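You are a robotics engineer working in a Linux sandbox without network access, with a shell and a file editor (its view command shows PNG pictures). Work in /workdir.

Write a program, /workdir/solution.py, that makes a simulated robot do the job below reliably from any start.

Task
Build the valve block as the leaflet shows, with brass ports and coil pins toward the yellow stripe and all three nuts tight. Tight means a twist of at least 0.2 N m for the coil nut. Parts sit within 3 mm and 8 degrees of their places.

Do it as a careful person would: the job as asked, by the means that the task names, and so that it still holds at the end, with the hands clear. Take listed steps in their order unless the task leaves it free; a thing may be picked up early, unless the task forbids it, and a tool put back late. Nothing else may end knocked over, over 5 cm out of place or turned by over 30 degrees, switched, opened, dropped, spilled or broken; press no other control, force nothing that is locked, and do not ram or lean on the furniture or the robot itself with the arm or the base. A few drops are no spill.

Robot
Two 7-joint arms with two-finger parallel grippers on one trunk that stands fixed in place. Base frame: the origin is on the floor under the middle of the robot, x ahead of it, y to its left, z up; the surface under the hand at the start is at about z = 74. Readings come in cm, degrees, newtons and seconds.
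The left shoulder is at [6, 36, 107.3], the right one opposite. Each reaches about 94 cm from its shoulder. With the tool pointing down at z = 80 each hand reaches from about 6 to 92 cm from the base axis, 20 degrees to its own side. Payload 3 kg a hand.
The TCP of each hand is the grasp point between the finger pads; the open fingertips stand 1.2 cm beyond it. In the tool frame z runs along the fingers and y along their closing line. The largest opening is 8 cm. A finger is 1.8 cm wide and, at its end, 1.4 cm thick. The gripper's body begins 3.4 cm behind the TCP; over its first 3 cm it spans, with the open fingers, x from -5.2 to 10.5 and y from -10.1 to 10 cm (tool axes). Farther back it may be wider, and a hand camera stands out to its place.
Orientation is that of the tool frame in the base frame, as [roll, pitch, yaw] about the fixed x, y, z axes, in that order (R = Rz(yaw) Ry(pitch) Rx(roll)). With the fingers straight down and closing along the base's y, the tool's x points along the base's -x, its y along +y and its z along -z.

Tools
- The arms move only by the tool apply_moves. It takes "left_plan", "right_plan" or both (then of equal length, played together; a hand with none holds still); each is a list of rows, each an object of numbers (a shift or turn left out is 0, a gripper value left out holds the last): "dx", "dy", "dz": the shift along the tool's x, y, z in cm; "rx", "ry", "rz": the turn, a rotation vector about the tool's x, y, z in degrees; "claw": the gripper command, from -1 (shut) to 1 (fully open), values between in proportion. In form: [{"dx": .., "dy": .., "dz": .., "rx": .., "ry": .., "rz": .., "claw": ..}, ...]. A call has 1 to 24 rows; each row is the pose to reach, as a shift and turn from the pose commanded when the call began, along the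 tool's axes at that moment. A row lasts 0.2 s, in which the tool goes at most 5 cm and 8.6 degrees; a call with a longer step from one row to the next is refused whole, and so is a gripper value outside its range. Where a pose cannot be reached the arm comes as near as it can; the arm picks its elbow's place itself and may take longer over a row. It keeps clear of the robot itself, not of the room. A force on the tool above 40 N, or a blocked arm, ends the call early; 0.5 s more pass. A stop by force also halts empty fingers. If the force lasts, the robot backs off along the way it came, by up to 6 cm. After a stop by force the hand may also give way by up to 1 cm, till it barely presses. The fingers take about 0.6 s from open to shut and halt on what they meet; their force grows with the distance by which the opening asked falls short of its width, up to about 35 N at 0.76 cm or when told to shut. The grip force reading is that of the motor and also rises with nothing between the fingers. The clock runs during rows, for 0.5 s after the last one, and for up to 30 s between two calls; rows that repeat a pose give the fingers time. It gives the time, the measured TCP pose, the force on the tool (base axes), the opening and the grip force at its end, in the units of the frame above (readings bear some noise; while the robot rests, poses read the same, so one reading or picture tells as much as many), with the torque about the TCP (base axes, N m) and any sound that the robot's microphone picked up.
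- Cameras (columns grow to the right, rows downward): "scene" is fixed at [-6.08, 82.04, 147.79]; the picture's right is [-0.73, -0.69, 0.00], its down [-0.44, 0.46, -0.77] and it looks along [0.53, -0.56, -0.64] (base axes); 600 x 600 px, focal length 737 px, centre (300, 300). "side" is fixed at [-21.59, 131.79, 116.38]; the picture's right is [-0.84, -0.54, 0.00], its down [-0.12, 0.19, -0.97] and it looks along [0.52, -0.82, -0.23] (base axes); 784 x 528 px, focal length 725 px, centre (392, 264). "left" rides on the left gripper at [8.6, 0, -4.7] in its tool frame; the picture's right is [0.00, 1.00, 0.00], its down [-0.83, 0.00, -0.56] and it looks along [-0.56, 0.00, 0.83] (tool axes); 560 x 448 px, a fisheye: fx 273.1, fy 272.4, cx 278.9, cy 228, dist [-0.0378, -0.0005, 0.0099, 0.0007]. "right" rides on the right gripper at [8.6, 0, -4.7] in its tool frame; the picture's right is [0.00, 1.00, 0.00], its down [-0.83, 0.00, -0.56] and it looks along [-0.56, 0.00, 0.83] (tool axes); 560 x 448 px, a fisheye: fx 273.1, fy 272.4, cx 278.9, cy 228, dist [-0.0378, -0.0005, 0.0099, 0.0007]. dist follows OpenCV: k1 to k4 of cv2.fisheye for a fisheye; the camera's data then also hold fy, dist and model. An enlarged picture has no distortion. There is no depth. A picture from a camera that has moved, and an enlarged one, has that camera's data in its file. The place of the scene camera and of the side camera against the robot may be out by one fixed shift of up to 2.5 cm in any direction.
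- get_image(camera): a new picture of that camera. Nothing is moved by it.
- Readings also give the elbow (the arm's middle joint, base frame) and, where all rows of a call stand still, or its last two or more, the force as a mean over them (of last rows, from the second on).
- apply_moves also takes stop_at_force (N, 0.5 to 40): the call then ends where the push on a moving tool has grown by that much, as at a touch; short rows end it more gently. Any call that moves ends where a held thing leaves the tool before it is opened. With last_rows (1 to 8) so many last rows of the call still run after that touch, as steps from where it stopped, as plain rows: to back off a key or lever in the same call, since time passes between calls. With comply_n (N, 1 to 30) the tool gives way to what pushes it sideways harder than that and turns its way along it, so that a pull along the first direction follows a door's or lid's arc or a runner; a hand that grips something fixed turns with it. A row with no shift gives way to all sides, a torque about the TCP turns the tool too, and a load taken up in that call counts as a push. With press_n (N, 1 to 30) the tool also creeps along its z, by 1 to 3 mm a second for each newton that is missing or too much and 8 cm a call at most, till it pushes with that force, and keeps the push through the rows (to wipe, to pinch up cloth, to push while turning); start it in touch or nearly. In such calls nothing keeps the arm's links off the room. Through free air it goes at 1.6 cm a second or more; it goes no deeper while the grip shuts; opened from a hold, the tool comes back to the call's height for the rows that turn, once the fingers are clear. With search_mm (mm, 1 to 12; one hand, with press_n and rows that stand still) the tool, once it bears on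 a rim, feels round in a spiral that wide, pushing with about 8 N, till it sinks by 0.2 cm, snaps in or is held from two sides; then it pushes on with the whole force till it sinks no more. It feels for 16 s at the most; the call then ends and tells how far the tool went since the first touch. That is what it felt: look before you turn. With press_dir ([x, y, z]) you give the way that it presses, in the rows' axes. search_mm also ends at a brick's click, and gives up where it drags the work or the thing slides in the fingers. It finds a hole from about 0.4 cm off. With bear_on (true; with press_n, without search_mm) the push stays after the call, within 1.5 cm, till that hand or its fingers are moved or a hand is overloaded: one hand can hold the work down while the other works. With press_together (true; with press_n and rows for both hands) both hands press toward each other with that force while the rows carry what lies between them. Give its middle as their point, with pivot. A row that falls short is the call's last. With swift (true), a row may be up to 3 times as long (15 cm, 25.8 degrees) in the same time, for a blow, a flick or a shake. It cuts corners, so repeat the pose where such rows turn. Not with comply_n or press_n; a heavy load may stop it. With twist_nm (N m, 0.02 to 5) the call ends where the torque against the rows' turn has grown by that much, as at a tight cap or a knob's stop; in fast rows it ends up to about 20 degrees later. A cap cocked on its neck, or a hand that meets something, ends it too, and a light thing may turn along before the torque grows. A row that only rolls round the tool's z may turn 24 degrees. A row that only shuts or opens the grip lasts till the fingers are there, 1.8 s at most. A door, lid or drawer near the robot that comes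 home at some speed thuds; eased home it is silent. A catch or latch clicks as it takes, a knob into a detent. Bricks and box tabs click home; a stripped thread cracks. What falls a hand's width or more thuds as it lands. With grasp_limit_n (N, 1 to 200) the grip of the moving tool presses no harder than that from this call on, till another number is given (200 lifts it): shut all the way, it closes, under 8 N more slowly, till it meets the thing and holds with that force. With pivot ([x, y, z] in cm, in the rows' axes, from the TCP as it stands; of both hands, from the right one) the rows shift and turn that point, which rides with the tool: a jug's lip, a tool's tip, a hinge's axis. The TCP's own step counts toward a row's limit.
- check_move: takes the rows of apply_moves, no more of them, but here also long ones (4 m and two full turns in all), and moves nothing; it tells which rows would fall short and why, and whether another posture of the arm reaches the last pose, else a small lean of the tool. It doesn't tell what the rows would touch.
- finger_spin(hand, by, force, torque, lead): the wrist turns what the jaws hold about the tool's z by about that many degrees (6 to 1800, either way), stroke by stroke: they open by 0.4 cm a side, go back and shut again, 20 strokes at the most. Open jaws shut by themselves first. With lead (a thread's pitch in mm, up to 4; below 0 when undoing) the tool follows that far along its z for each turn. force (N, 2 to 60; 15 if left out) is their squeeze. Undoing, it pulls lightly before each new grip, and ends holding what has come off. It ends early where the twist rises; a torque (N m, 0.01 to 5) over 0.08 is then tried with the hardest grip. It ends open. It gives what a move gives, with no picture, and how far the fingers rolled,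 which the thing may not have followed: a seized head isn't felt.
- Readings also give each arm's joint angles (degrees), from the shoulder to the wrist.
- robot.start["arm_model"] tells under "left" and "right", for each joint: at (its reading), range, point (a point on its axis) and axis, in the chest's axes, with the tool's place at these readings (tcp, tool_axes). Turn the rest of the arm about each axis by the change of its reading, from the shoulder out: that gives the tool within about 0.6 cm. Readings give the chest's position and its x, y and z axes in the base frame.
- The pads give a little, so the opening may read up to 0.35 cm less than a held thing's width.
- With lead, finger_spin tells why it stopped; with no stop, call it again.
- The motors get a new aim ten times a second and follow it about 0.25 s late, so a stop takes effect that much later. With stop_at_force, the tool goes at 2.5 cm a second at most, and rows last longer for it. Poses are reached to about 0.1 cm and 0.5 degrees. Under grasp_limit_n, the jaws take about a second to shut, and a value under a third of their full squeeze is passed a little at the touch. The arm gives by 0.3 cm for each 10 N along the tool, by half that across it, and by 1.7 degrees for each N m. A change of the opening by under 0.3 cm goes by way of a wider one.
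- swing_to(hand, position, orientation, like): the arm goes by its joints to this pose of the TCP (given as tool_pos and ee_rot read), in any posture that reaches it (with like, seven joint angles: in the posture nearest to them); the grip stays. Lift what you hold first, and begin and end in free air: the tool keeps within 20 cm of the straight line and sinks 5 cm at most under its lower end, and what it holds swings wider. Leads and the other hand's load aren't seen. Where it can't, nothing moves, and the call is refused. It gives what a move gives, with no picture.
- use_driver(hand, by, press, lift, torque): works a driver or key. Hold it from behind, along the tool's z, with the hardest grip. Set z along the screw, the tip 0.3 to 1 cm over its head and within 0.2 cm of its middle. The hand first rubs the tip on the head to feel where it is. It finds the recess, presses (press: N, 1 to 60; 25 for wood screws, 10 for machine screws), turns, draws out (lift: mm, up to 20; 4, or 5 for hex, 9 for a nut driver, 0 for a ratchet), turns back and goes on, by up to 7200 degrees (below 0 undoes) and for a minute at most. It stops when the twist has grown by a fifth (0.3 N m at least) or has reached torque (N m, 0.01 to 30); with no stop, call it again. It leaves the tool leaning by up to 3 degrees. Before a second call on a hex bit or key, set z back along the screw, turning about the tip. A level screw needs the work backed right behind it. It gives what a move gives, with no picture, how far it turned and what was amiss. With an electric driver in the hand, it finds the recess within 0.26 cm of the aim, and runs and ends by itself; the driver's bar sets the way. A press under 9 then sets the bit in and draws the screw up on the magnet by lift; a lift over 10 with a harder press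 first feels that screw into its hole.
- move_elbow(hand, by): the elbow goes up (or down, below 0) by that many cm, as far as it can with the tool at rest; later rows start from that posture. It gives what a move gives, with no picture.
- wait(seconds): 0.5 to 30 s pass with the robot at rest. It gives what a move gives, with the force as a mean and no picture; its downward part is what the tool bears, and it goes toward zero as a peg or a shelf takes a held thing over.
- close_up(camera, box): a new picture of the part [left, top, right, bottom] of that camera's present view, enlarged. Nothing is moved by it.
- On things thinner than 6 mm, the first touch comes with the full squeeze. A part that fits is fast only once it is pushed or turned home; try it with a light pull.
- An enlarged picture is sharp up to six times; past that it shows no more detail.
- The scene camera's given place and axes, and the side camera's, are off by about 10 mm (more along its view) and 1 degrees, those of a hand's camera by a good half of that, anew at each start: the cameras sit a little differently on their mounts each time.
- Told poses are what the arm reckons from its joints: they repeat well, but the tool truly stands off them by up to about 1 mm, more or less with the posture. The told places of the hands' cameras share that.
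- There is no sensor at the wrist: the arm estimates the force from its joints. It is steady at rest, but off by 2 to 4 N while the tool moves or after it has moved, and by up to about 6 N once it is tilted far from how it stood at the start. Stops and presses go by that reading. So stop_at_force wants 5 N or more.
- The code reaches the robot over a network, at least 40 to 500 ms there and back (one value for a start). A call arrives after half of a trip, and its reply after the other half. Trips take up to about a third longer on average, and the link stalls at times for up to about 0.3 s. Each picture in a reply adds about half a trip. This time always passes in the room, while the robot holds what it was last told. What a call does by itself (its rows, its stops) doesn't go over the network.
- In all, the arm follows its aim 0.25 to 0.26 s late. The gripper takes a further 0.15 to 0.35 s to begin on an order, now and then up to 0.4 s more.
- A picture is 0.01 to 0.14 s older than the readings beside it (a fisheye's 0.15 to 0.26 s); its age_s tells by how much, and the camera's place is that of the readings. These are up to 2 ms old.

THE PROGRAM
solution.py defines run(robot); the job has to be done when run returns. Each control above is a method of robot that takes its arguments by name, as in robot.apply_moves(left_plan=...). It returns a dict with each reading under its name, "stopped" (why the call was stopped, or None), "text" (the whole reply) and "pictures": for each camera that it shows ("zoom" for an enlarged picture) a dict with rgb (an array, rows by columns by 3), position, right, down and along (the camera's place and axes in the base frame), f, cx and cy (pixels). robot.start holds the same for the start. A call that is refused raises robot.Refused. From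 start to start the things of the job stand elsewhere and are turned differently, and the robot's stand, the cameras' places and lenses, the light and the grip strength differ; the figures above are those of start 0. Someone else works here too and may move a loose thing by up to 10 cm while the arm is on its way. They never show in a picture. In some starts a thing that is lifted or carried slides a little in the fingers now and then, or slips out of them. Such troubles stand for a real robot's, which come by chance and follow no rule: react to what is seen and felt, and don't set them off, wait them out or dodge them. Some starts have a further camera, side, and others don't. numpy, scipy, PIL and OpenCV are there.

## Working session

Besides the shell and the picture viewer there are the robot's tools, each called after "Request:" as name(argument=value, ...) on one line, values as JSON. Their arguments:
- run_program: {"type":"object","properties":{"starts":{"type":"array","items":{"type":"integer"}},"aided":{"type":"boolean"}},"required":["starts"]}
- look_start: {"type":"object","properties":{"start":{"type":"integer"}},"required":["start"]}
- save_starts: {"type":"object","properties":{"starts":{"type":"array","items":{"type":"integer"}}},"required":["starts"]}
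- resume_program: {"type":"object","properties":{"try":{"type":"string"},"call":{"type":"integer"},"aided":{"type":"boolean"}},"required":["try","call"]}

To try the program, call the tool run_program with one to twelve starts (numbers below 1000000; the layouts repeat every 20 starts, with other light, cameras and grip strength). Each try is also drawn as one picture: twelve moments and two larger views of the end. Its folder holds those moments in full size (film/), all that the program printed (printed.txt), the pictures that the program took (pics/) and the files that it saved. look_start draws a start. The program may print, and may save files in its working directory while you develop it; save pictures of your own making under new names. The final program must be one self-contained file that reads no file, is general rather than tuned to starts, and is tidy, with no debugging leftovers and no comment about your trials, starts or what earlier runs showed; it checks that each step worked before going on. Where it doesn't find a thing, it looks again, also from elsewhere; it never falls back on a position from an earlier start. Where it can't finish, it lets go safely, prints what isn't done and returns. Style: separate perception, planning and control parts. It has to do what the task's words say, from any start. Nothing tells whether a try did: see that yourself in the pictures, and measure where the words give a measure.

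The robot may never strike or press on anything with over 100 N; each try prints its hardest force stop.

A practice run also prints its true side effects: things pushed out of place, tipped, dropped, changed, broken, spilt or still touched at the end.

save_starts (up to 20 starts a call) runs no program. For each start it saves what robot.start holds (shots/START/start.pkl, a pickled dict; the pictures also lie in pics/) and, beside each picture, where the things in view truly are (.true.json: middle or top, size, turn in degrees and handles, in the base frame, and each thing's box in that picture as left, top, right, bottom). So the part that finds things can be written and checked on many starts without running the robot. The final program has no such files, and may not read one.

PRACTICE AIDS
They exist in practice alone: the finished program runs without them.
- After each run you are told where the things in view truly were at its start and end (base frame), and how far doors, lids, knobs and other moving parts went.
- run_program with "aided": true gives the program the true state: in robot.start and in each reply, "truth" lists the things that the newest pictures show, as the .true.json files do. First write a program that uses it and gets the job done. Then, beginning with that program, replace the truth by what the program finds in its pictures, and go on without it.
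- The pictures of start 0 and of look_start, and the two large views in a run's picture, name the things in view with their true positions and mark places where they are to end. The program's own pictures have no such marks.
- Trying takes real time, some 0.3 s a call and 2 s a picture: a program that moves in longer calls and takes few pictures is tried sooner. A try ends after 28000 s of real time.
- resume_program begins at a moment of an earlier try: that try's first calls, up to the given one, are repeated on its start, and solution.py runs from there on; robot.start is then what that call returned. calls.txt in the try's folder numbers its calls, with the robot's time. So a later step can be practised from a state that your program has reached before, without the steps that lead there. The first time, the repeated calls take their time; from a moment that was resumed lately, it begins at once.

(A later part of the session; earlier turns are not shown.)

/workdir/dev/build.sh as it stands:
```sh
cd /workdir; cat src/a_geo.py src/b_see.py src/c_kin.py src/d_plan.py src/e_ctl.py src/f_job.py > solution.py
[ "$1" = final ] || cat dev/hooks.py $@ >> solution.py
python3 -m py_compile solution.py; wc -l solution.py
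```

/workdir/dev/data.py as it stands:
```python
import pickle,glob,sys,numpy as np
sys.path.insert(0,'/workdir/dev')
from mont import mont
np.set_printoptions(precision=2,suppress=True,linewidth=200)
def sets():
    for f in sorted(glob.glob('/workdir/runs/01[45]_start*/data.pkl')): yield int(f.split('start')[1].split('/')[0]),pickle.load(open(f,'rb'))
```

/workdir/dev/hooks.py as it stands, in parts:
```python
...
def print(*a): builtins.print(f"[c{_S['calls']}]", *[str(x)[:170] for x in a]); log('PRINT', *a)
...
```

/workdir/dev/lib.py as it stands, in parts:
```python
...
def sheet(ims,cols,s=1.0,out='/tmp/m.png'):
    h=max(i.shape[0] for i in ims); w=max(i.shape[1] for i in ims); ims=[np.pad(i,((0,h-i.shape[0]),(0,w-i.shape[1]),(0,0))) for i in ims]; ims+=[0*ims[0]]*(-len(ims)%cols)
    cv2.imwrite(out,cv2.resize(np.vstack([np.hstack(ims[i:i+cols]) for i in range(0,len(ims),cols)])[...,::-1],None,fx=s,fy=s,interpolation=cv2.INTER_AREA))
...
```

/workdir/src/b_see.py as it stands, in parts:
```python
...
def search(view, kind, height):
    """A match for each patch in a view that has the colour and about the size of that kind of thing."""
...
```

```bash
cd /workdir/dev; python3 - <<'EOF'
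from lib import *
d='/workdir/runs/036_start1012/pics/'
ims=[]
for n in ('297_zoom','308_right','310_right','337_zoom','081_zoom','107_zoom'):
    im=cv2.imread(d+n+'.png')[...,::-1].copy(); cv2.putText(im,n,(4,30),0,.8,(255,255,255),2); ims.append(im)
sheet(ims,3,.8)
EOF
cat resume.py; cat hooks.py | head -70
```

```text
# ---- resume harness: rebuilds the job's knowledge from an earlier try's pictures
def restored(robot, run_name, pic):
    import glob
    K = {k.name: k for k in (PLATE, *BODIES, COIL, NUT)}
    def load(n):
        f = f'/workdir/runs/{run_name}/v{n}.pkl'; d = pickle.load(open(f, 'rb')); d['pic'] = dict(d['pic'], rgb=cv2.imread(f[:-3] + 'jpg')[..., ::-1]); return d
    D = [load(n) for n in range(1, pic + 1)]
    def init(self, robot, arm):
        mine = [d for d in D if d['side'] == arm.side]; self.robot, self.arm = robot, arm
        allv = [pickle.load(open(f, 'rb')) for f in glob.glob(f'/workdir/runs/{run_name}/v*.pkl')]
        self.error = max((d['error'] for d in allv if d['side'] == arm.side), key=lambda e: norm(e - np.eye(4)))
        self.told_mount, self.table_hue = mine[-1]['told'], mine[-1]['hue']
        self.lens = View(mine[0]['pic'], camera_pose(mine[0]['pic']), self.table_hue)
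    HandCamera.__init__ = init
    job = Job(_Spy(robot)); b = job.bench; d = D[-1]; cams = {a.side: a.camera for a in job.arms}
    views = [View(x['pic'], x['tool'] @ x['told'], x['hue']).corrected(cams[x['side']].error).without(hand_boxes(x['width'] + .35, x['tool'])[:7] + [Box(*o) for o in x['other']]) for x in D[:6]]
    b.leaflet, b.manifold = d['leaflet'], d['manifold']; b.find_walls(views); b.find_parts(views)
    for a in job.arms: a.chain.walls = b.walls
    b.stacks = [[K[n] for n in s] for s in d['stacks']]; b.loose = [Thing(K[n], p) for n, p in d['loose']]
    job.bodies = read_leaflet(views, b.leaflet); job.surveys = 1
    return job
def run(robot):
    t = time.time()
    try: go_on(robot)
    except Exception: builtins.print(traceback.format_exc()[-1200:]); log(traceback.format_exc())
    j = _S['job']; builtins.print('END', [len(s) for s in j.bench.stacks], j.tight, f"{time.time() - t:.0f}s real")


# ---------------- dev hooks ----------------
import pickle, time, traceback, builtins
np.set_printoptions(precision=2, suppress=True, linewidth=200)
_LOG = open('log.txt', 'w'); _CL = open('full.txt', 'w'); _S = dict(n=0, clock=0, truth={}, calls=0)
def log(*a): builtins.print(f"[{_S['clock']:.0f}s c{_S['calls']} p{_S['n']}]", *a, file=_LOG, flush=True)
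def print(*a): builtins.print(f"[c{_S['calls']}]", *[str(x)[:170] for x in a]); log('PRINT', *a)
def _fmt(x):
    if isinstance(x, np.ndarray) and x.shape == (4, 4): return str(to_vector(x))
    if isinstance(x, Fit): return f'agree {x.agreement:.2f} {_fmt(x.pose)}'
    if isinstance(x, Arm): return x.side
    if isinstance(x, Kind): return x.name + (f'#{x.upright.faces.index(x)}' if x is not x.upright else '')
    if isinstance(x, Sighting): return f'{x.merit:.2f} {x.agreement:.2f} {_fmt(x.kind)} {_fmt(x.pose)}'
    if isinstance(x, Thing): return f'{_fmt(x.kind)}@{_fmt(x.pose)}'
    if isinstance(x, Tightening): return f'{x.turner.side} {_fmt(x.grip)} {x.stroke} {_fmt(x.path[-1])} {x.opening}'
    if isinstance(x, (tuple, list)): return '(' + ', '.join(_fmt(y) for y in x[:14]) + ')'
    if isinstance(x, (float, np.floating)): return f'{x:.2f}'
    if isinstance(x, (View, Job, Bench, Planner)): return ''
    return str(x)[:100]
def _wrap(owner, name, args=True, after=None):
    f = owner[name] if isinstance(owner, dict) else getattr(owner, name)
    def g(*a, **k):
        try: r = f(*a, **k)
        except Exception as e: log(name, 'RAISED', repr(e)[:200]); raise
        log(name, *(map(_fmt, a) if args else ()), '->', _fmt(r), after(a, r) if after else ''); return r
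    owner.__setitem__(name, g) if isinstance(owner, dict) else setattr(owner, name, g)
for _n in ('fit_edges', 'calibrate', 'find_leaflet', 'read_leaflet', 'sight_in_hand'): _wrap(globals(), _n, False)
_wrap(Bench, 'find_parts', False, lambda a, r: _fmt(a[0].loose)); _wrap(Bench, 'find_fixtures', False, lambda a, r: _fmt(a[0].manifold))
def _near(p):
    tr = _S['truth']; tr = tr if isinstance(tr, list) else sum(tr.values(), []); tr = [t for t in tr if 'centre' in t and t['name'] != 'seal rest']
    t = min(tr, key=lambda t: norm(t['centre'] - p), default=None); return t and f"TRUE {t['name']} {t['centre']} yaw {t.get('yaw')} tilt {t.get('tilt')}"
_wrap(Bench, 'sight_part', False, lambda a, r: f'{_fmt(a[2])} mid {a[2].middle} {_near(a[2].middle)}')
for _n in ('sight_lying', 'sight_leaning'): _wrap(globals(), _n, False)
_wrap(Bench, 'sight_on_post'); _wrap(Planner, 'transfer'); _wrap(Arm, 'change_posture', True, lambda a, r: a[0].joints)
for _n in ('lower', 'roll'): _wrap(Arm, _n, True, lambda a, r: f"at {a[0].pose[:3, 3]} {a[0].reading('ee_rot')[2]} F {a[0].reading('ft_force')} T {a[0].reading('wrist_torque')[2]} w {a[0].width} g {a[0].reading('finger_force')}")
for _n in ('take', 'set_down', 'hold_and_turn', 'fit', 'recover'): _wrap(Job, _n)
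_view = HandCamera.view
def _v(self, picture):
    _S['n'] += 1; p = {k: v for k, v in picture.items() if k != 'rgb'}; b = _S['job'].bench
    cv2.imwrite(f"v{_S['n']}.jpg", picture['rgb'][..., ::-1], [cv2.IMWRITE_JPEG_QUALITY, 97, cv2.IMWRITE_JPEG_SAMPLING_FACTOR, cv2.IMWRITE_JPEG_SAMPLING_FACTOR_444])
    pickle.dump(dict(pic=p, tool=self.arm.pose, told=self.told_mount, error=self.error, hue=self.table_hue, width=self.arm.width, side=self.arm.side,
        manifold=b.manifold, leaflet=b.leaflet, stacks=[[k.name for k in s] for s in b.stacks], loose=[(t.kind.name, t.pose) for t in b.loose],
        load=self.arm.load and (self.arm.load.kind.name, self.arm.load.pose), truth=_S['truth'], other=[tuple(x) for x in _S['job'].other(self.arm).boxes()]), open(f"v{_S['n']}.pkl", 'wb'))
    return _view(self, picture)
HandCamera.view = _v
_init = Job.__init__
def _i(self, robot): _S['job'] = self; _init(self, robot)
Job.__init__ = _i
class _Spy:
    def __init__(s, r): s.r = r; s.start = r.start; s.Refused = r.Refused
    def __getattr__(s, n):
        def g(**k):
            _S['calls'] += 1; r = getattr(s.r, n)(**k); _S['clock'] = r.get('clock', _S['clock'])
            if r.get('truth'): _S['truth'] = r['truth']
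            if r.get('stopped'): log('STOPPED', r['stopped'][:130], *([r['left_joint angles'], r['right_joint angles'], r['right_elbow']] if 'asked' not in r['stopped'] else []))
            _CL.write(f"{_S['calls']} {n} {str({a: (len(b), b[-1]) if a.endswith('plan') else b for a, b in k.items()})} " + ' | '.join(l for l in r.get('text', '').split(chr(10)) if not l.startswith(('chest', 'truth')) and len(l) < 400) + chr(10)); _CL.flush()
            for key in r:
                if 'sound' in key or 'heard' in key: log('SOUND', key, r[key])
            return r
        return g
_run = run
def run(robot):
    t = time.time()
    try: _run(_Spy(robot))
    except Exception: builtins.print(traceback.format_exc()[-900:]); log(traceback.format_exc())
    j = _S['job']; builtins.print('END', [len(s) for s in j.bench.stacks], j.tight, f"{time.time() - t:.0f}s real")
```

View /tmp/m.png

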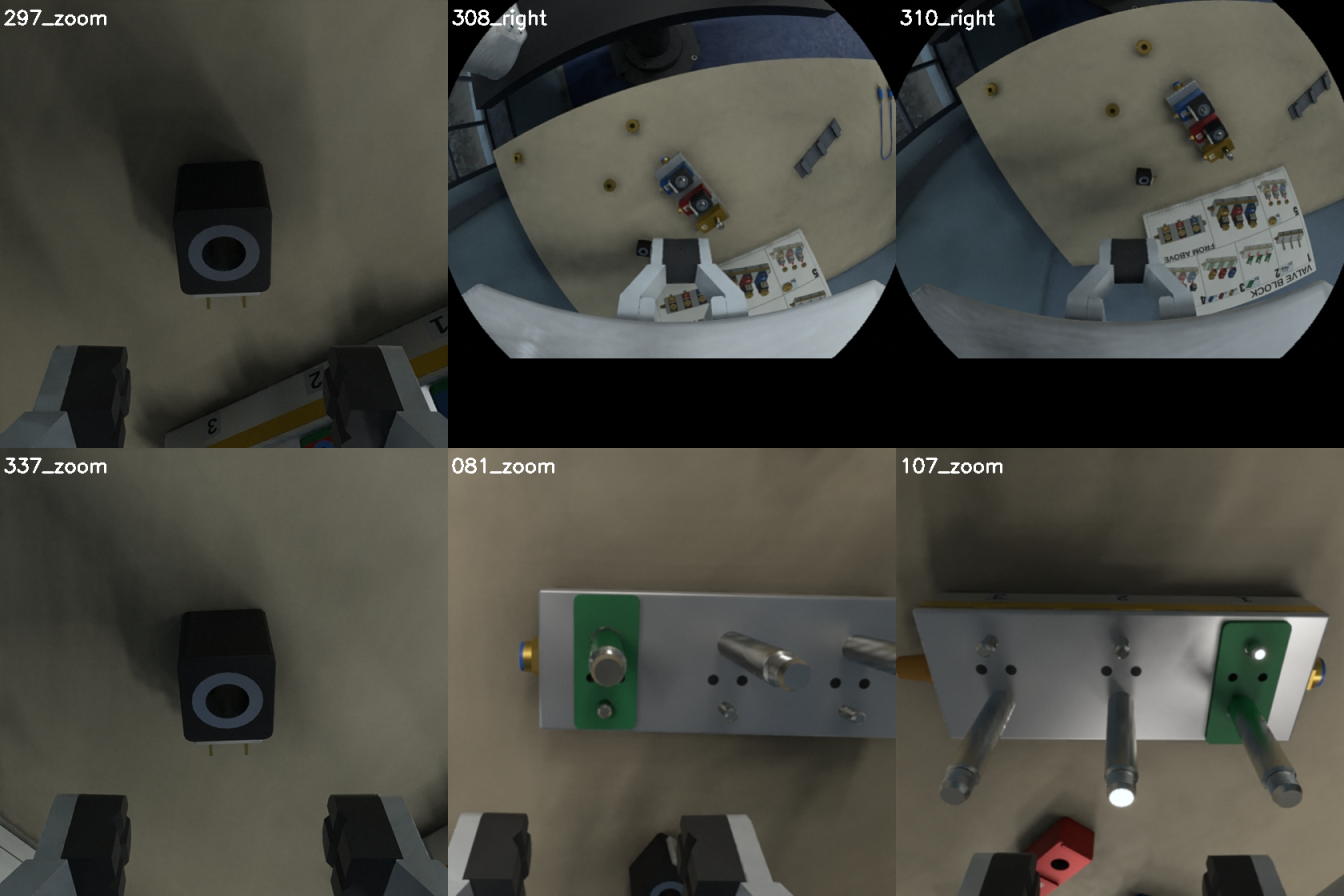

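```bash
cd /workdir; sh dev/build.sh
```

```text
2087 solution.py
```

Request:
run_program(starts=[1012,2012])

```text
start 1012: the program ran to its end; ended at 1315 s after 616 calls; force stops 0; side effects: none; picture: runs/037_start1012/film.png
truly, at the start (base frame, cm): valve manifold middle [53.7, 0.3, 78.5], turned 26.0 degrees; seal plate middle [47.0, 37.1, 75.6], turned -56.0 degrees; valve body middle [40.3, 19.1, 75.2], turned 90.0 degrees; solenoid coil middle [44.6, -29.9, 75.4], turned 82.0 degrees; seal plate middle [50.5, 31.9, 75.6], turned -56.0 degrees; valve body middle [51.1, 15.6, 75.2], turned 165.0 degrees; solenoid coil middle [63.1, -16.6, 75.4], turned 170.0 degrees; seal plate middle [53.9, 26.8, 75.6], turned -56.0 degrees; valve body middle [33.5, 35.2, 75.2], turned 121.0 degrees; solenoid coil middle [56.7, -11.2, 75.4], turned 171.0 degrees; coil nut middle [36.8, -7.6, 74.7], turned 57.0 degrees; coil nut middle [47.1, -15.9, 74.7], turned -110.0 degrees; coil nut middle [34.3, -37.3, 74.7], turned -120.0 degrees; leaflet middle [83.0, 5.8, 87.3], turned -81.0 degrees
truly, at the end (base frame, cm): valve manifold middle [53.7, 0.3, 78.5], turned 22.0 degrees; seal plate middle [53.1, 0.1, 77.0], turned 23.0 degrees; valve body middle [48.1, -2.4, 78.4], turned 22.0 degrees; solenoid coil middle [47.9, -1.7, 80.8], turned 21.0 degrees; seal plate middle [48.0, -2.0, 77.0], turned 22.0 degrees; valve body middle [53.2, -0.3, 78.4], turned 22.0 degrees; solenoid coil middle [53.0, 0.4, 80.8], turned 21.0 degrees; seal plate middle [58.2, 2.2, 77.0], turned 22.0 degrees; valve body middle [58.4, 1.8, 78.4], turned 21.0 degrees; solenoid coil middle [58.1, 2.5, 80.8], turned 21.0 degrees; coil nut middle [52.7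, 1.0, 82.9], turned -179.0 degrees; coil nut middle [47.6, -1.1, 82.9], turned -127.0 degrees; coil nut middle [57.8, 3.0, 82.9], turned -106.0 degrees; blue plug middle [39.1, 59.5, 74.7], turned -90.0 degrees; blue plug middle [39.1, 65.5, 74.7], turned -90.0 degrees; green plug middle [39.1, 71.5, 74.7], turned -90.0 degrees
[c281] Station 2: the right arm stopped: stopped in row 9 (right hand): the held thing left the tool; the commanded pose is now the measured one.
END [4, 4, 4] {0, 1, 2} 1833s real

start 2012: the program ran to its end; ended at 1248 s after 571 calls; force stops 0; side effects: none; picture: runs/037_start2012/film.png
truly, at the start (base frame, cm): valve manifold middle [53.7, 0.3, 78.5], turned 26.0 degrees; seal plate middle [47.0, 37.1, 75.6], turned -56.0 degrees; valve body middle [40.3, 19.2, 75.2], turned 90.0 degrees; solenoid coil middle [44.6, -29.9, 75.4], turned 82.0 degrees; seal plate middle [50.4, 31.9, 75.6], turned -56.0 degrees; valve body middle [51.1, 15.6, 75.2], turned 165.0 degrees; solenoid coil middle [63.1, -16.6, 75.4], turned 170.0 degrees; seal plate middle [53.9, 26.8, 75.6], turned -56.0 degrees; valve body middle [33.5, 35.2, 75.2], turned 121.0 degrees; solenoid coil middle [56.7, -11.1, 75.4], turned 171.0 degrees; coil nut middle [36.8, -7.6, 74.7], turned 57.0 degrees; coil nut middle [47.1, -15.9, 74.7], turned -110.0 degrees; coil nut middle [34.3, -37.3, 74.7], turned -120.0 degrees; leaflet middle [83.0, 5.9, 87.3], turned -81.0 degrees; seal rest middle [50.4, 31.9, 74.7], turned -56.0 degrees
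truly, at the end (base frame, cm): valve manifold middle [53.4, 0.1, 78.5], turned 18.0 degrees; seal plate middle [52.8, 0.0, 77.0], turned 18.0 degrees; valve body middle [47.7, -2.1, 78.4], turned 17.0 degrees; solenoid coil middle [47.5, -1.4, 80.8], turned 17.0 degrees; seal plate middle [47.6, -1.7, 77.0], turned 18.0 degrees; valve body middle [52.9, -0.4, 78.4], turned 18.0 degrees; solenoid coil middle [52.7, 0.3, 80.8], turned 17.0 degrees; seal plate middle [58.1, 1.6, 77.0], turned 17.0 degrees; valve body middle [58.1, 1.2, 78.4], turned 17.0 degrees; solenoid coil middle [57.9, 2.0, 80.8], turned 17.0 degrees; coil nut middle [52.5, 0.9, 82.9], turned 21.0 degrees; coil nut middle [47.3, -0.7, 82.9], turned -138.0 degrees; coil nut middle [57.7, 2.6, 82.9], turned -117.0 degrees; blue plug middle [39.0, 59.5, 74.7], turned -90.0 degrees; blue plug middle [39.0, 65.5, 74.7], turned -90.0 degrees; green plug middle [39.0, 71.5, 74.7], turned -90.0 degrees
END [4, 4, 4] {0, 1, 2} 1797s real
```

```bash
cd /workdir/dev; cat > fmax.py <<'EOF'
import sys,re,glob,numpy as np
def rd(l,s,k):
    m=re.search(s+'_'+k+r': (\[.*?\]|\S+)',l); return eval(m[1]) if m else None
th=float(sys.argv[1])
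for f in sorted(sum([glob.glob(f'/workdir/runs/{r}*/full.txt') for r in sys.argv[2:]],[])):
    out=[]
    for l in open(f):
        for s in ('left','right'):
            F=rd(l,s,'ft_force')
            if F and np.linalg.norm(F)>th: out.append(f"c{l.split()[0]}{s[0]}{'*' if s+'_plan' in l else ''}{'T' if 'twist_nm' in l else ''}:{np.round(F).astype(int).tolist()}z{rd(l,s,'tool_pos')[2]:.0f}".replace(' ',''))
    print(f.split('/')[-2],len(out),*out[:14])
EOF
python3 fmax.py 16 037 034 027
```

```text
027_start69 0
027_start74 0
027_start76 0
027_start83 0
034_start112 0
034_start116 0
034_start134 0
034_start135 0
034_start137 0
034_start140 1 c84l*:[7,2,23]z79
034_start171 0
034_start178 0
034_start179 0
034_start185 0
034_start189 0
034_start193 0
037_start1012 0
037_start2012 0
```

```bash
cd /workdir; cat > solution.py <<'EOF'
def run(robot):
    s = robot.start
    print({k: s[k] for k in s if k in ("clock", "stopped") or k.endswith(("ft_force", "width", "tool_pos"))})
EOF
```

```text
(no output)
```

Request:
resume_program(try="036_start1012", call=262)

```text
start 1012: the program ran to its end; ended at 560 s after 0 calls; force stops 1, the hardest at 40 N; side effects: none; picture: runs/038_start1012/film.png
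truly, at the start (base frame, cm): valve manifold middle [53.7, 0.3, 78.5], turned 26.0 degrees; seal plate middle [47.0, 37.1, 75.6], turned -56.0 degrees; valve body middle [40.3, 19.1, 75.2], turned 90.0 degrees; solenoid coil middle [44.6, -29.9, 75.4], turned 82.0 degrees; seal plate middle [50.5, 31.9, 75.6], turned -56.0 degrees; valve body middle [51.1, 15.6, 75.2], turned 165.0 degrees; solenoid coil middle [63.1, -16.6, 75.4], turned 170.0 degrees; seal plate middle [53.9, 26.8, 75.6], turned -56.0 degrees; valve body middle [33.5, 35.2, 75.2], turned 121.0 degrees; solenoid coil middle [56.7, -11.2, 75.4], turned 171.0 degrees; coil nut middle [36.8, -7.6, 74.7], turned 57.0 degrees; coil nut middle [47.1, -15.9, 74.7], turned -110.0 degrees; coil nut middle [34.3, -37.3, 74.7], turned -120.0 degrees; leaflet middle [83.0, 5.8, 87.3], turned -81.0 degrees
truly, at the end (base frame, cm): valve manifold middle [53.6, 0.5, 78.5], turned 25.0 degrees; seal plate middle [58.1, 2.6, 77.0], turned 25.0 degrees; valve body middle [48.2, -2.4, 78.4], turned 26.0 degrees; solenoid coil middle [47.9, -1.7, 80.8], turned 24.0 degrees; seal plate middle [48.1, -2.0, 77.0], turned 26.0 degrees; valve body middle [53.2, -0.1, 78.4], turned 25.0 degrees; solenoid coil middle [52.9, 0.7, 80.8], turned 25.0 degrees; seal plate middle [53.1, 0.3, 77.0], turned 25.0 degrees; valve body middle [58.2, 2.3, 78.4], turned 25.0 degrees; solenoid coil middle [63.6, -13.1, 75.4], turned 158.0 degrees; coil nut middle [36.8, -7.6, 74.7], turned 57.0 degrees; coil nut middle [47.1, -15.9, 74.7], turned -110.0 degrees; coil nut middle [34.3, -37.3, 74.7], turned -120.0 degrees; leaflet middle [83.0, 5.8, 87.3], turned -81.0 degrees; blue air hose middle [51.0, 62.5, 74.3]; seal rest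 middle [50.5, 31.9, 74.7], turned -56.0 degrees
{'stopped': None, 'clock': 560.1, 'left_tool_pos': [37.97, 62.03, 108.04], 'left_ft_force': [2.3, -0.1, -1.2], 'left_width': 3.56, 'right_tool_pos': [56.63, -11.68, 76.1], 'right_ft_force': [-0.9, -1.0, 0.3], 'right_width': 0.0}
```

```bash
cd /workdir; cp solution.py dev/peek.py; cp dev/final_v2.py solution.py
```

```text
(no output)
```

```bash
cd /workdir; cp dev/peek.py solution.py
```

```text
(no output)
```

Request:
resume_program(try="036_start1012", call=183)

```text
start 1012: the program ran to its end; ended at 402 s after 0 calls; force stops 1, the hardest at 40 N; side effects: vb housing1 is still touched; picture: runs/039_start1012/film.png
truly, at the start (base frame, cm): valve manifold middle [53.7, 0.3, 78.5], turned 26.0 degrees; seal plate middle [47.0, 37.1, 75.6], turned -56.0 degrees; valve body middle [40.3, 19.1, 75.2], turned 90.0 degrees; solenoid coil middle [44.6, -29.9, 75.4], turned 82.0 degrees; seal plate middle [50.5, 31.9, 75.6], turned -56.0 degrees; valve body middle [51.1, 15.6, 75.2], turned 165.0 degrees; solenoid coil middle [63.1, -16.6, 75.4], turned 170.0 degrees; seal plate middle [53.9, 26.8, 75.6], turned -56.0 degrees; valve body middle [33.5, 35.2, 75.2], turned 121.0 degrees; solenoid coil middle [56.7, -11.2, 75.4], turned 171.0 degrees; coil nut middle [36.8, -7.6, 74.7], turned 57.0 degrees; coil nut middle [47.1, -15.9, 74.7], turned -110.0 degrees; coil nut middle [34.3, -37.3, 74.7], turned -120.0 degrees; leaflet middle [83.0, 5.8, 87.3], turned -81.0 degrees
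truly, at the end (base frame, cm): valve manifold middle [53.6, 0.5, 78.5], turned 25.0 degrees; seal plate middle [58.1, 2.6, 77.0], turned 24.0 degrees; valve body middle [48.3, -2.4, 78.4], turned 26.0 degrees; solenoid coil middle [44.6, -29.9, 75.4], turned 82.0 degrees; seal plate middle [48.1, -2.0, 77.0], turned 26.0 degrees; valve body middle [53.2, -0.1, 78.6], turned 25.0 degrees; solenoid coil middle [63.1, -16.6, 75.4], turned 170.0 degrees; seal plate middle [53.1, 0.3, 77.0], turned 25.0 degrees; valve body middle [33.5, 35.2, 75.2], turned 121.0 degrees; solenoid coil middle [56.7, -11.2, 75.4], turned 171.0 degrees; coil nut middle [36.8, -7.6, 74.7], turned 57.0 degrees; coil nut middle [47.1, -15.9, 74.7], turned -110.0 degrees; coil nut middle [34.3, -37.3, 74.7], turned -120.0 degrees; leaflet middle [83.0, 5.8, 87.3], turned -81.0 degrees; seal rest middle [50.5, 31.9, 74.7], turned -56.0 degrees; blue air hose middle [51.0, 62.5, 74.3]
{'stopped': None, 'clock': 402.3, 'left_tool_pos': [37.95, 62.04, 107.95], 'left_ft_force': [0.6, 1.7, -0.8], 'left_width': 3.56, 'right_tool_pos': [52.98, 0.35, 79.7], 'right_ft_force': [-0.6, 0.7, 0.4], 'right_width': 2.75}
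```

```bash
cd /workdir; cp dev/final_v2.py solution.py; cd dev; for r in 037_start1012 037_start2012; do grep -n "lower\|STOPPED" ../runs/$r/log.txt | sed -n 13,22p | cut -c1-220; echo; done
```

```text
123:[218s c105 p32] lower left [ 39.94  19.15  76.35   0.67 180.    -0.  ] -> 0.00 at [39.98 19.12 76.41] 179.6 F [-0.6 -1.4 -0.8] T 0.15 w 4.39 g 0.1
132:[228s c113 p35] lower left [  48.21   -2.5    85.87  -95.2  -152.71   -0.05] -> 0.00 at [48.22 -2.53 85.9 ] 116.2 F [ 0.7  0.1 -2.2] T 0.01 w 2.75 g 23.2
133:[230s c114 p35] lower left [  48.21   -2.5    84.82  -95.2  -152.71   -0.05] 0.20 -> 0.00 at [48.23 -2.55 84.78] 116.2 F [-1.3  0.8  0. ] T 0.25 w 2.75 g 23.1
134:[237s c116 p35] lower left [  48.21   -2.5    79.71  -95.2  -152.71   -0.05] 0.30 -> 0.00 at [48.22 -2.48 79.79] 115.8 F [-1.4 -0.9  3.1] T 0.2 w 2.75 g 23.6
151:[261s c128 p37] lower right [  51.04   15.3    76.36 -108.37  143.73    0.  ] -> 0.00 at [51.04 15.23 76.28] -105.8 F [-1.2 -0.1  1.3] T -0.15 w 4.37 g 0.0
161:[277s c139 p40] lower right [  53.19    0.18   85.74  -95.56 -152.47   -0.06] -> 0.00 at [53.27  0.11 85.68] 115.5 F [-1.4 -0.2 -0.8] T -0.27 w 2.75 g 22.5
162:[278s c140 p40] lower right [  53.19    0.18   84.69  -95.56 -152.47   -0.06] 0.20 -> 0.00 at [53.18  0.13 84.75] 115.9 F [-0.7  0.  -0.8] T -0.22 w 2.75 g 23.0
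163:[285s c142 p40] lower right [  53.19    0.18   79.68  -95.56 -152.47   -0.06] 0.30 -> 0.00 at [53.14  0.14 79.69] 115.9 F [-0.3 -0.1  0.4] T -0.16 w 2.75 g 23.1
187:[306s c152 p42] lower left [  33.15   34.98   76.36   42.1  -156.93    6.67] -> 0.00 at [33.15 34.93 76.34] -150.1 F [ 1.7  0.1 -0.7] T -0.02 w 4.36 g 0.1
197:[320s c162 p45] lower left [  58.05    2.45   85.83  -87.09 -139.01  -13.92] -> 0.00 at [57.99  2.43 85.83] 115.9 F [1.5 1.  0.1] T 0.21 w 2.77 g 23.1

107:[210s c96 p30] lower left [  59.08    0.49   78.16  -94.31 -152.61   -0.58] 0.30 -> 0.70 at [59.1   0.46 78.86] 116.2 F [0.1 2.1 0.4] T 0.05 w 2.66 g 43.9
108:[215s c99 p30] STOPPED stopped in row 4 (left hand): the force on the tool changed by as much as was asked; the commanded pose now lies on the row's line
109:[215s c99 p30] lower left [  59.21    0.56   78.16  -90.95 -154.62   -0.56] 0.30 -> 0.81 at [59.17  0.59 78.97] 119.2 F [1.6 0.9 1.4] T 0.1 w 2.66 g 43.3
110:[221s c102 p30] lower left [  58.96    0.43   78.16  -97.62 -150.52   -0.6 ] 0.30 -> 0.00 at [58.99  0.43 78.15] 114.1 F [0.3 1.1 1.2] T 0.15 w 2.66 g 43.9
127:[238s c111 p32] lower left [ 39.97  19.19  76.36   0.05 180.    -0.  ] -> 0.00 at [39.96 19.29 76.41] -179.7 F [-1.1  2.3  1.9] T 0.19 w 4.37 g 0.1
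136:[249s c119 p35] lower left [ 48.17  -2.32  85.89  95.16 152.71  -0.07] -> 0.00 at [48.16 -2.28 85.91] 116.2 F [1.8 1.5 0. ] T 0.16 w 2.74 g 43.9
137:[251s c120 p35] lower left [ 48.17  -2.32  84.84  95.16 152.71  -0.07] 0.20 -> 0.00 at [48.17 -2.35 84.85] 116.2 F [ 1.9  0.9 -0.6] T 0.21 w 2.74 g 44.0
138:[258s c122 p35] lower left [ 48.17  -2.32  79.73  95.16 152.71  -0.07] 0.30 -> 0.00 at [48.19 -2.29 79.69] 116.2 F [0.3 2.2 0.1] T 0.19 w 2.74 g 44.1
154:[281s c132 p37] lower right [  51.12   15.36   76.36 -108.7   143.47    0.  ] -> 0.00 at [51.11 15.41 76.34] -105.7 F [ 1.4 -0.2  1. ] T 0.14 w 4.43 g 0.0
163:[294s c140 p40] lower right [ 53.18   0.12  85.76  96.07 151.9   -0.27] -> 0.00 at [53.2   0.15 85.82] 115.1 F [1.6 1.4 0.2] T 0.04 w 2.74 g 43.9
```

```bash
cd /workdir; cp dev/peek.py solution.py
```

```text
(no output)
```

Request:
resume_program(try="036_start1012", call=177)

```text
start 1012: the program ran to its end; ended at 391 s after 0 calls; force stops 1, the hardest at 40 N; side effects: vb housing1 is still touched; picture: runs/040_start1012/film.png
truly, at the start (base frame, cm): valve manifold middle [53.7, 0.3, 78.5], turned 26.0 degrees; seal plate middle [47.0, 37.1, 75.6], turned -56.0 degrees; valve body middle [40.3, 19.1, 75.2], turned 90.0 degrees; solenoid coil middle [44.6, -29.9, 75.4], turned 82.0 degrees; seal plate middle [50.5, 31.9, 75.6], turned -56.0 degrees; valve body middle [51.1, 15.6, 75.2], turned 165.0 degrees; solenoid coil middle [63.1, -16.6, 75.4], turned 170.0 degrees; seal plate middle [53.9, 26.8, 75.6], turned -56.0 degrees; valve body middle [33.5, 35.2, 75.2], turned 121.0 degrees; solenoid coil middle [56.7, -11.2, 75.4], turned 171.0 degrees; coil nut middle [36.8, -7.6, 74.7], turned 57.0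 degrees; coil nut middle [47.1, -15.9, 74.7], turned -110.0 degrees; coil nut middle [34.3, -37.3, 74.7], turned -120.0 degrees; leaflet middle [83.0, 5.8, 87.3], turned -81.0 degrees
truly, at the end (base frame, cm): valve manifold middle [53.6, 0.5, 78.5], turned 25.0 degrees; seal plate middle [58.1, 2.6, 77.0], turned 24.0 degrees; valve body middle [48.3, -2.5, 78.4], turned 26.0 degrees; solenoid coil middle [44.6, -29.9, 75.4], turned 82.0 degrees; seal plate middle [48.1, -2.0, 77.0], turned 26.0 degrees; valve body middle [53.3, -0.1, 79.1], turned 27.0 degrees; solenoid coil middle [63.1, -16.6, 75.4], turned 170.0 degrees; seal plate middle [53.1, 0.3, 77.0], turned 25.0 degrees; valve body middle [33.5, 35.2, 75.2], turned 121.0 degrees; solenoid coil middle [56.7, -11.2, 75.4], turned 171.0 degrees; coil nut middle [36.8, -7.6, 74.7], turned 57.0 degrees; coil nut middle [47.1, -15.9, 74.7], turned -110.0 degrees; coil nut middle [34.3, -37.3, 74.7], turned -120.0 degrees; leaflet middle [83.0, 5.8, 87.3], turned -81.0 degrees; seal rest middle [50.5, 31.9, 74.7], turned -56.0 degrees; blue air hose middle [51.0, 62.5, 74.3]
{'stopped': "stopped in row 3 (right hand): the force on the tool changed by as much as was asked; the commanded pose now lies on the row's line, as far along as the tool got", 'clock': 391.4, 'left_tool_pos': [37.95, 62.04, 107.95], 'left_ft_force': [0.1, 0.7, -0.8], 'left_width': 3.56, 'right_tool_pos': [53.11, 0.35, 80.27], 'right_ft_force': [-1.0, -0.5, -0.1], 'right_width': 2.75}
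```

```bash
cd /workdir; cp dev/final_v2.py solution.py; for f in runs/0{27,34,37}*/log.txt; do echo -n "$(echo $f | cut -d/ -f2): "; grep "lower .* 0.30 ->" $f | sed -E 's/.*-> ([-0-9.]+) at \[ *[-0-9.]+ +[-0-9.]+ +([0-9.]+).* w ([0-9.]+) .*/\1@\2/' | sed -E 's/^0.00@.*/./' | tr '\n' ' '; echo; done; grep -n "^PLATE\|^SEAT\|^POST\|PIN\|DOWEL" src/*.py | head -20
```

```text
027_start69: . . 4.95@83.1 0.67@78.82 0.84@78.99 . -0.05@79.61 . . . -0.04@81.54 . 
027_start74: . . . . . . . . . . 
027_start76: . . . . . 4.81@84.48 0.56@80.23 . . . . . 
027_start83: . . . . . . . . . . . 0.70@76.1 
034_start112: . . . . . -0.01@79.53 . . . . 
034_start116: . 4.95@83.11 0.72@78.88 . . . 4.69@84.34 0.69@80.34 . . . 2.57@84.17 2.58@84.18 . . . 
034_start134: . . . . . . . . . . 
034_start135: . . . . . . . . . . 
034_start137: . . . . . . . . . . . 
034_start140: 3.42@78.77 . . . . . . . . . 
034_start171: 4.97@83.1 0.84@78.97 0.77@78.9 . . . . 4.78@84.43 0.52@80.17 0.54@80.19 . . . 2.67@84.24 . . . 
034_start178: . . . . . . . . . . 
034_start179: . . . . . . . . . 
034_start185: . . . . . . . . . 
034_start189: . 5.08@83.43 0.83@79.18 . . . 0.31@79.97 0.27@79.93 0.26@79.92 0.25@79.91 . . . . 
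034_start193: . . . . . . . . . . 
037_start1012: . . . . . . . . . . . 
037_start2012: . . 0.70@78.86 0.81@78.97 . . 4.75@84.45 0.40@80.1 0.44@80.14 . . . . . . 
src/a_geo.py:25:POST_SHOULDER, POST_TOP = 8.0, 9.0
src/a_geo.py:28:POST_Y = 1.0
src/a_geo.py:30:SEAT = {"plate": 2.8, "body": 3.2, "coil": 5.4, "nut": 8.2}
src/a_geo.py:243:PLATE = Kind("seal plate", "plate", "green", [plate_solids()], (-1.4, -4, 0), (1.4, 2, 0.4))
src/d_plan.py:8:TIPPING_PITCH = 50
src/d_plan.py:53:    return TIPPING_PITCH - grasp.pitch > 65 and nearer and steady
src/d_plan.py:138:        hand = hand_pose((0, 0, 0), 180, TIPPING_PITCH) if tipping else upright(origin) @ inv(load.pose)
```

```bash
cd /workdir; cp dev/peek.py solution.py
```

```text
(no output)
```

Request:
resume_program(try="036_start1012", call=174)

```text
start 1012: the program ran to its end; ended at 386 s after 0 calls; force stops 1, the hardest at 40 N; side effects: vb housing1 is still touched; picture: runs/041_start1012/film.png
truly, at the start (base frame, cm): valve manifold middle [53.7, 0.3, 78.5], turned 26.0 degrees; seal plate middle [47.0, 37.1, 75.6], turned -56.0 degrees; valve body middle [40.3, 19.1, 75.2], turned 90.0 degrees; solenoid coil middle [44.6, -29.9, 75.4], turned 82.0 degrees; seal plate middle [50.5, 31.9, 75.6], turned -56.0 degrees; valve body middle [51.1, 15.6, 75.2], turned 165.0 degrees; solenoid coil middle [63.1, -16.6, 75.4], turned 170.0 degrees; seal plate middle [53.9, 26.8, 75.6], turned -56.0 degrees; valve body middle [33.5, 35.2, 75.2], turned 121.0 degrees; solenoid coil middle [56.7, -11.2, 75.4], turned 171.0 degrees; coil nut middle [36.8, -7.6, 74.7], turned 57.0 degrees; coil nut middle [47.1, -15.9, 74.7], turned -110.0 degrees; coil nut middle [34.3, -37.3,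 74.7], turned -120.0 degrees; leaflet middle [83.0, 5.8, 87.3], turned -81.0 degrees
truly, at the end (base frame, cm): valve manifold middle [53.6, 0.4, 78.5], turned 25.0 degrees; seal plate middle [58.1, 2.5, 77.0], turned 24.0 degrees; valve body middle [48.3, -2.5, 78.4], turned 26.0 degrees; solenoid coil middle [44.6, -29.9, 75.4], turned 82.0 degrees; seal plate middle [48.1, -2.1, 77.0], turned 26.0 degrees; valve body middle [53.2, -0.1, 79.0], turned 25.0 degrees; solenoid coil middle [63.1, -16.6, 75.4], turned 170.0 degrees; seal plate middle [53.1, 0.2, 77.0], turned 25.0 degrees; valve body middle [33.5, 35.2, 75.2], turned 121.0 degrees; solenoid coil middle [56.7, -11.2, 75.4], turned 171.0 degrees; coil nut middle [36.8, -7.6, 74.7], turned 57.0 degrees; coil nut middle [47.1, -15.9, 74.7], turned -110.0 degrees; coil nut middle [34.3, -37.3, 74.7], turned -120.0 degrees; leaflet middle [83.0, 5.8, 87.3], turned -81.0 degrees; seal rest middle [50.5, 31.9, 74.7], turned -56.0 degrees; blue air hose middle [51.0, 62.5, 74.3]
{'stopped': "stopped in row 17 (right hand): the force on the tool changed by as much as was asked; the commanded pose now lies on the row's line, as far along as the tool got", 'clock': 386.2, 'left_tool_pos': [37.94, 62.04, 107.96], 'left_ft_force': [-0.3, 0.5, -2.1], 'left_width': 3.56, 'right_tool_pos': [53.03, 0.34, 80.18], 'right_ft_force': [-1.7, 0.2, -1.6], 'right_width': 2.75}
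```

```bash
cd /workdir; cp dev/final_v2.py solution.py
```

```text
(no output)
```

```bash
cd /workdir; cp dev/peek.py solution.py
```

```text
(no output)
```

Request:
resume_program(try="036_start1012", call=173)

```text
start 1012: the program ran to its end; ended at 382 s after 0 calls; force stops 1, the hardest at 40 N; side effects: vb housing1 is still touched; picture: runs/042_start1012/film.png
truly, at the start (base frame, cm): valve manifold middle [53.7, 0.3, 78.5], turned 26.0 degrees; seal plate middle [47.0, 37.1, 75.6], turned -56.0 degrees; valve body middle [40.3, 19.1, 75.2], turned 90.0 degrees; solenoid coil middle [44.6, -29.9, 75.4], turned 82.0 degrees; seal plate middle [50.5, 31.9, 75.6], turned -56.0 degrees; valve body middle [51.1, 15.6, 75.2], turned 165.0 degrees; solenoid coil middle [63.1, -16.6, 75.4], turned 170.0 degrees; seal plate middle [53.9, 26.8, 75.6], turned -56.0 degrees; valve body middle [33.5, 35.2, 75.2], turned 121.0 degrees; solenoid coil middle [56.7, -11.2, 75.4], turned 171.0 degrees; coil nut middle [36.8, -7.6, 74.7], turned 57.0 degrees; coil nut middle [47.1, -15.9, 74.7], turned -110.0 degrees; coil nut middle [34.3, -37.3, 74.7], turned -120.0 degrees; leaflet middle [83.0, 5.8, 87.3], turned -81.0 degrees
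truly, at the end (base frame, cm): valve manifold middle [53.6, 0.4, 78.5], turned 25.0 degrees; seal plate middle [58.1, 2.5, 77.0], turned 24.0 degrees; valve body middle [48.3, -2.5, 78.4], turned 26.0 degrees; solenoid coil middle [44.6, -29.9, 75.4], turned 82.0 degrees; seal plate middle [48.1, -2.1, 77.0], turned 26.0 degrees; valve body middle [53.3, -0.1, 83.6], turned 25.0 degrees; solenoid coil middle [63.1, -16.6, 75.4], turned 170.0 degrees; seal plate middle [53.1, 0.2, 77.0], turned 25.0 degrees; valve body middle [33.5, 35.2, 75.2], turned 121.0 degrees; solenoid coil middle [56.7, -11.2, 75.4], turned 171.0 degrees; coil nut middle [36.8, -7.6, 74.7], turned 57.0 degrees; coil nut middle [47.1, -15.9, 74.7], turned -110.0 degrees; coil nut middle [34.3, -37.3, 74.7], turned -120.0 degrees; leaflet middle [83.0, 5.8, 87.3], turned -81.0 degrees; seal rest middle [50.5, 31.9, 74.7], turned -56.0 degrees; blue air hose middle [51.0, 62.5, 74.3]
{'stopped': None, 'clock': 382.1, 'left_tool_pos': [37.95, 62.04, 107.95], 'left_ft_force': [-1.1, -0.6, -2.9], 'left_width': 3.56, 'right_tool_pos': [53.12, 0.37, 84.78], 'right_ft_force': [-0.4, -0.9, -0.9], 'right_width': 2.75}
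```

```bash
cd /workdir; cp dev/final_v2.py solution.py
```

```text
(no output)
```

```bash
cd /workdir; cp dev/peek.py solution.py
```

```text
(no output)
```

Request:
resume_program(try="036_start1012", call=105)

```text
start 1012: the program ran to its end; ended at 254 s after 0 calls; force stops 0; side effects: vb seal2 is still touched; picture: runs/043_start1012/film.png
truly, at the start (base frame, cm): valve manifold middle [53.7, 0.3, 78.5], turned 26.0 degrees; seal plate middle [47.0, 37.1, 75.6], turned -56.0 degrees; valve body middle [40.3, 19.1, 75.2], turned 90.0 degrees; solenoid coil middle [44.6, -29.9, 75.4], turned 82.0 degrees; seal plate middle [50.5, 31.9, 75.6], turned -56.0 degrees; valve body middle [51.1, 15.6, 75.2], turned 165.0 degrees; solenoid coil middle [63.1, -16.6, 75.4], turned 170.0 degrees; seal plate middle [53.9, 26.8, 75.6], turned -56.0 degrees; valve body middle [33.5, 35.2, 75.2], turned 121.0 degrees; solenoid coil middle [56.7, -11.2, 75.4], turned 171.0 degrees; coil nut middle [36.8, -7.6, 74.7], turned 57.0 degrees; coil nut middle [47.1, -15.9, 74.7], turned -110.0 degrees; coil nut middle [34.3, -37.3, 74.7], turned -120.0 degrees; leaflet middle [83.0, 5.8, 87.3], turned -81.0 degrees
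truly, at the end (base frame, cm): valve manifold middle [53.6, 0.4, 78.5], turned 25.0 degrees; seal plate middle [47.0, 37.1, 75.6], turned -56.0 degrees; valve body middle [40.3, 19.1, 75.2], turned 90.0 degrees; solenoid coil middle [44.6, -29.9, 75.4], turned 82.0 degrees; seal plate middle [48.1, -2.2, 77.0], turned 26.0 degrees; valve body middle [51.1, 15.6, 75.2], turned 165.0 degrees; solenoid coil middle [63.1, -16.6, 75.4], turned 170.0 degrees; seal plate middle [53.1, 0.1, 85.3], turned 26.0 degrees; valve body middle [33.5, 35.2, 75.2], turned 121.0 degrees; solenoid coil middle [56.7, -11.2, 75.4], turned 171.0 degrees; coil nut middle [36.8, -7.6, 74.7], turned 57.0 degrees; coil nut middle [47.1, -15.9, 74.7], turned -110.0 degrees; coil nut middle [34.3, -37.3, 74.7], turned -120.0 degrees; leaflet middle [83.0, 5.8, 87.3], turned -81.0 degrees; seal rest middle [50.5, 31.9, 74.7], turned -56.0 degrees; blue air hose middle [51.0, 62.5, 74.3]
{'stopped': None, 'clock': 253.5, 'left_tool_pos': [38.0, 61.99, 108.02], 'left_ft_force': [-2.3, -1.5, -2.5], 'left_width': 4.34, 'right_tool_pos': [54.02, -1.9, 86.2], 'right_ft_force': [-0.6, 0.4, -1.0], 'right_width': 2.7}
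```

```bash
cd /workdir; cp dev/final_v2.py solution.py; sed -n '/^def plan_route/,$p' src/c_kin.py; grep -n "swing_to" runs/037_start1012/full.txt | sed -E 's/.*^([0-9]+):.*//' | cut -c1-220 | head -14
```

```text
def plan_route(chain, joints, start, goal, opening, obstacles):
    """Legs that lead up, across and down to the goal, clear of the obstacles."""
    margin = min(2.5, *(hand_clearance(raised(pose, height), opening, obstacles) - 0.3
                        for pose in (start, goal) for height in (0, 3, 6)))

    def over(pose, height, aside=(0, 0)):
        return shift(max(aside[0], min(0.0, NEAREST - pose[0, 3])), aside[1], max(0.0, height - pose[2, 3])) @ pose

    asides = ((0, 0), (-10, 0), (12, 0), (0, 13 * chain.outward), (0, -14 * chain.outward), (-22, 0))
    detours = itertools.product((0, 8, 18), asides, asides, (0, 15))
    for lift, from_start, from_goal, curved in sorted(detours, key=lambda detour: sum(map(norm, detour))):
        height = TRAVEL_HEIGHT + lift
        first, last = over(start, height, from_start), over(goal, height, from_goal)
        across = (chain.arc if curved else chain.straight)(joints, first, last)
        stops = [start, over(start, height), first, *across, last, over(goal, height), goal]
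        poses = [pose for a, b in zip(stops, stops[1:]) if not near(a, b, 1e-3, 1e-3) for pose in chain.line(a, b)]
        if all(hand_clearance(pose, opening, obstacles) >= max(margin, 0.1) for pose in poses):
            legs = plan_postures(chain, joints, [start, *poses], obstacles)
            if legs:
                return legs
    raise Failure("no clear way for the arm")
```

```bash
cd /workdir; cp dev/peek.py solution.py
```

```text
(no output)
```

Request:
resume_program(try="036_start1012", call=133)

```text
start 1012: the program ran to its end; ended at 306 s after 0 calls; force stops 1, the hardest at 40 N; side effects: vb seal0 is still touched; picture: runs/044_start1012/film.png
truly, at the start (base frame, cm): valve manifold middle [53.7, 0.3, 78.5], turned 26.0 degrees; seal plate middle [47.0, 37.1, 75.6], turned -56.0 degrees; valve body middle [40.3, 19.1, 75.2], turned 90.0 degrees; solenoid coil middle [44.6, -29.9, 75.4], turned 82.0 degrees; seal plate middle [50.5, 31.9, 75.6], turned -56.0 degrees; valve body middle [51.1, 15.6, 75.2], turned 165.0 degrees; solenoid coil middle [63.1, -16.6, 75.4], turned 170.0 degrees; seal plate middle [53.9, 26.8, 75.6], turned -56.0 degrees; valve body middle [33.5, 35.2, 75.2], turned 121.0 degrees; solenoid coil middle [56.7, -11.2, 75.4], turned 171.0 degrees; coil nut middle [36.8, -7.6, 74.7], turned 57.0 degrees; coil nut middle [47.1, -15.9, 74.7], turned -110.0 degrees; coil nut middle [34.3, -37.3, 74.7], turned -120.0 degrees; leaflet middle [83.0, 5.8, 87.3], turned -81.0 degrees
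truly, at the end (base frame, cm): valve manifold middle [53.7, 0.4, 78.5], turned 25.0 degrees; seal plate middle [58.2, 2.5, 77.2], turned 25.0 degrees; valve body middle [40.3, 19.1, 75.2], turned 90.0 degrees; solenoid coil middle [44.6, -29.9, 75.4], turned 82.0 degrees; seal plate middle [48.1, -2.2, 77.0], turned 26.0 degrees; valve body middle [51.1, 15.6, 75.2], turned 165.0 degrees; solenoid coil middle [63.1, -16.6, 75.4], turned 170.0 degrees; seal plate middle [53.1, 0.2, 77.0], turned 25.0 degrees; valve body middle [33.5, 35.2, 75.2], turned 121.0 degrees; solenoid coil middle [56.7, -11.2, 75.4], turned 171.0 degrees; coil nut middle [36.8, -7.6, 74.7], turned 57.0 degrees; coil nut middle [47.1, -15.9, 74.7], turned -110.0 degrees; coil nut middle [34.3, -37.3, 74.7], turned -120.0 degrees; leaflet middle [83.0, 5.8, 87.3], turned -81.0 degrees; seal rest middle [50.5, 31.9, 74.7], turned -56.0 degrees
{'stopped': None, 'clock': 305.5, 'left_tool_pos': [59.0, 0.46, 78.13], 'left_ft_force': [0.2, -1.8, 0.3], 'left_width': 2.7, 'right_tool_pos': [48.04, -29.02, 108.07], 'right_ft_force': [-0.4, -1.0, -1.5], 'right_width': 3.91}
```

```bash
cd /workdir; cp dev/final_v2.py solution.py
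```

```text
(no output)
```

```bash
cd /workdir; cp dev/peek.py solution.py
```

```text
(no output)
```

Request:
resume_program(try="036_start1012", call=113)

```text
start 1012: the program ran to its end; ended at 266 s after 0 calls; force stops 0; side effects: vb seal2 is still touched; picture: runs/045_start1012/film.png
truly, at the start (base frame, cm): valve manifold middle [53.7, 0.3, 78.5], turned 26.0 degrees; seal plate middle [47.0, 37.1, 75.6], turned -56.0 degrees; valve body middle [40.3, 19.1, 75.2], turned 90.0 degrees; solenoid coil middle [44.6, -29.9, 75.4], turned 82.0 degrees; seal plate middle [50.5, 31.9, 75.6], turned -56.0 degrees; valve body middle [51.1, 15.6, 75.2], turned 165.0 degrees; solenoid coil middle [63.1, -16.6, 75.4], turned 170.0 degrees; seal plate middle [53.9, 26.8, 75.6], turned -56.0 degrees; valve body middle [33.5, 35.2, 75.2], turned 121.0 degrees; solenoid coil middle [56.7, -11.2, 75.4], turned 171.0 degrees; coil nut middle [36.8, -7.6, 74.7], turned 57.0 degrees; coil nut middle [47.1, -15.9, 74.7], turned -110.0 degrees; coil nut middle [34.3, -37.3, 74.7], turned -120.0 degrees; leaflet middle [83.0, 5.8, 87.3], turned -81.0 degrees
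truly, at the end (base frame, cm): valve manifold middle [53.6, 0.4, 78.5], turned 25.0 degrees; seal plate middle [47.0, 37.1, 75.6], turned -56.0 degrees; valve body middle [40.3, 19.1, 75.2], turned 90.0 degrees; solenoid coil middle [44.6, -29.9, 75.4], turned 82.0 degrees; seal plate middle [48.1, -2.2, 77.0], turned 26.0 degrees; valve body middle [51.1, 15.6, 75.2], turned 165.0 degrees; solenoid coil middle [63.1, -16.6, 75.4], turned 170.0 degrees; seal plate middle [53.1, 0.2, 77.3], turned 25.0 degrees; valve body middle [33.5, 35.2, 75.2], turned 121.0 degrees; solenoid coil middle [56.7, -11.2, 75.4], turned 171.0 degrees; coil nut middle [36.8, -7.6, 74.7], turned 57.0 degrees; coil nut middle [47.1, -15.9, 74.7], turned -110.0 degrees; coil nut middle [34.3, -37.3, 74.7], turned -120.0 degrees; leaflet middle [83.0, 5.8, 87.3], turned -81.0 degrees; blue plug middle [39.1, 59.5, 74.7], turned -90.0 degrees; blue plug middle [39.1, 65.5, 74.7], turned -90.0 degrees
{'stopped': None, 'clock': 266.1, 'left_tool_pos': [37.99, 62.0, 108.02], 'left_ft_force': [0.1, 0.1, -2.0], 'left_width': 4.34, 'right_tool_pos': [54.08, -1.82, 78.17], 'right_ft_force': [-0.6, -0.7, -0.5], 'right_width': 2.7}
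```

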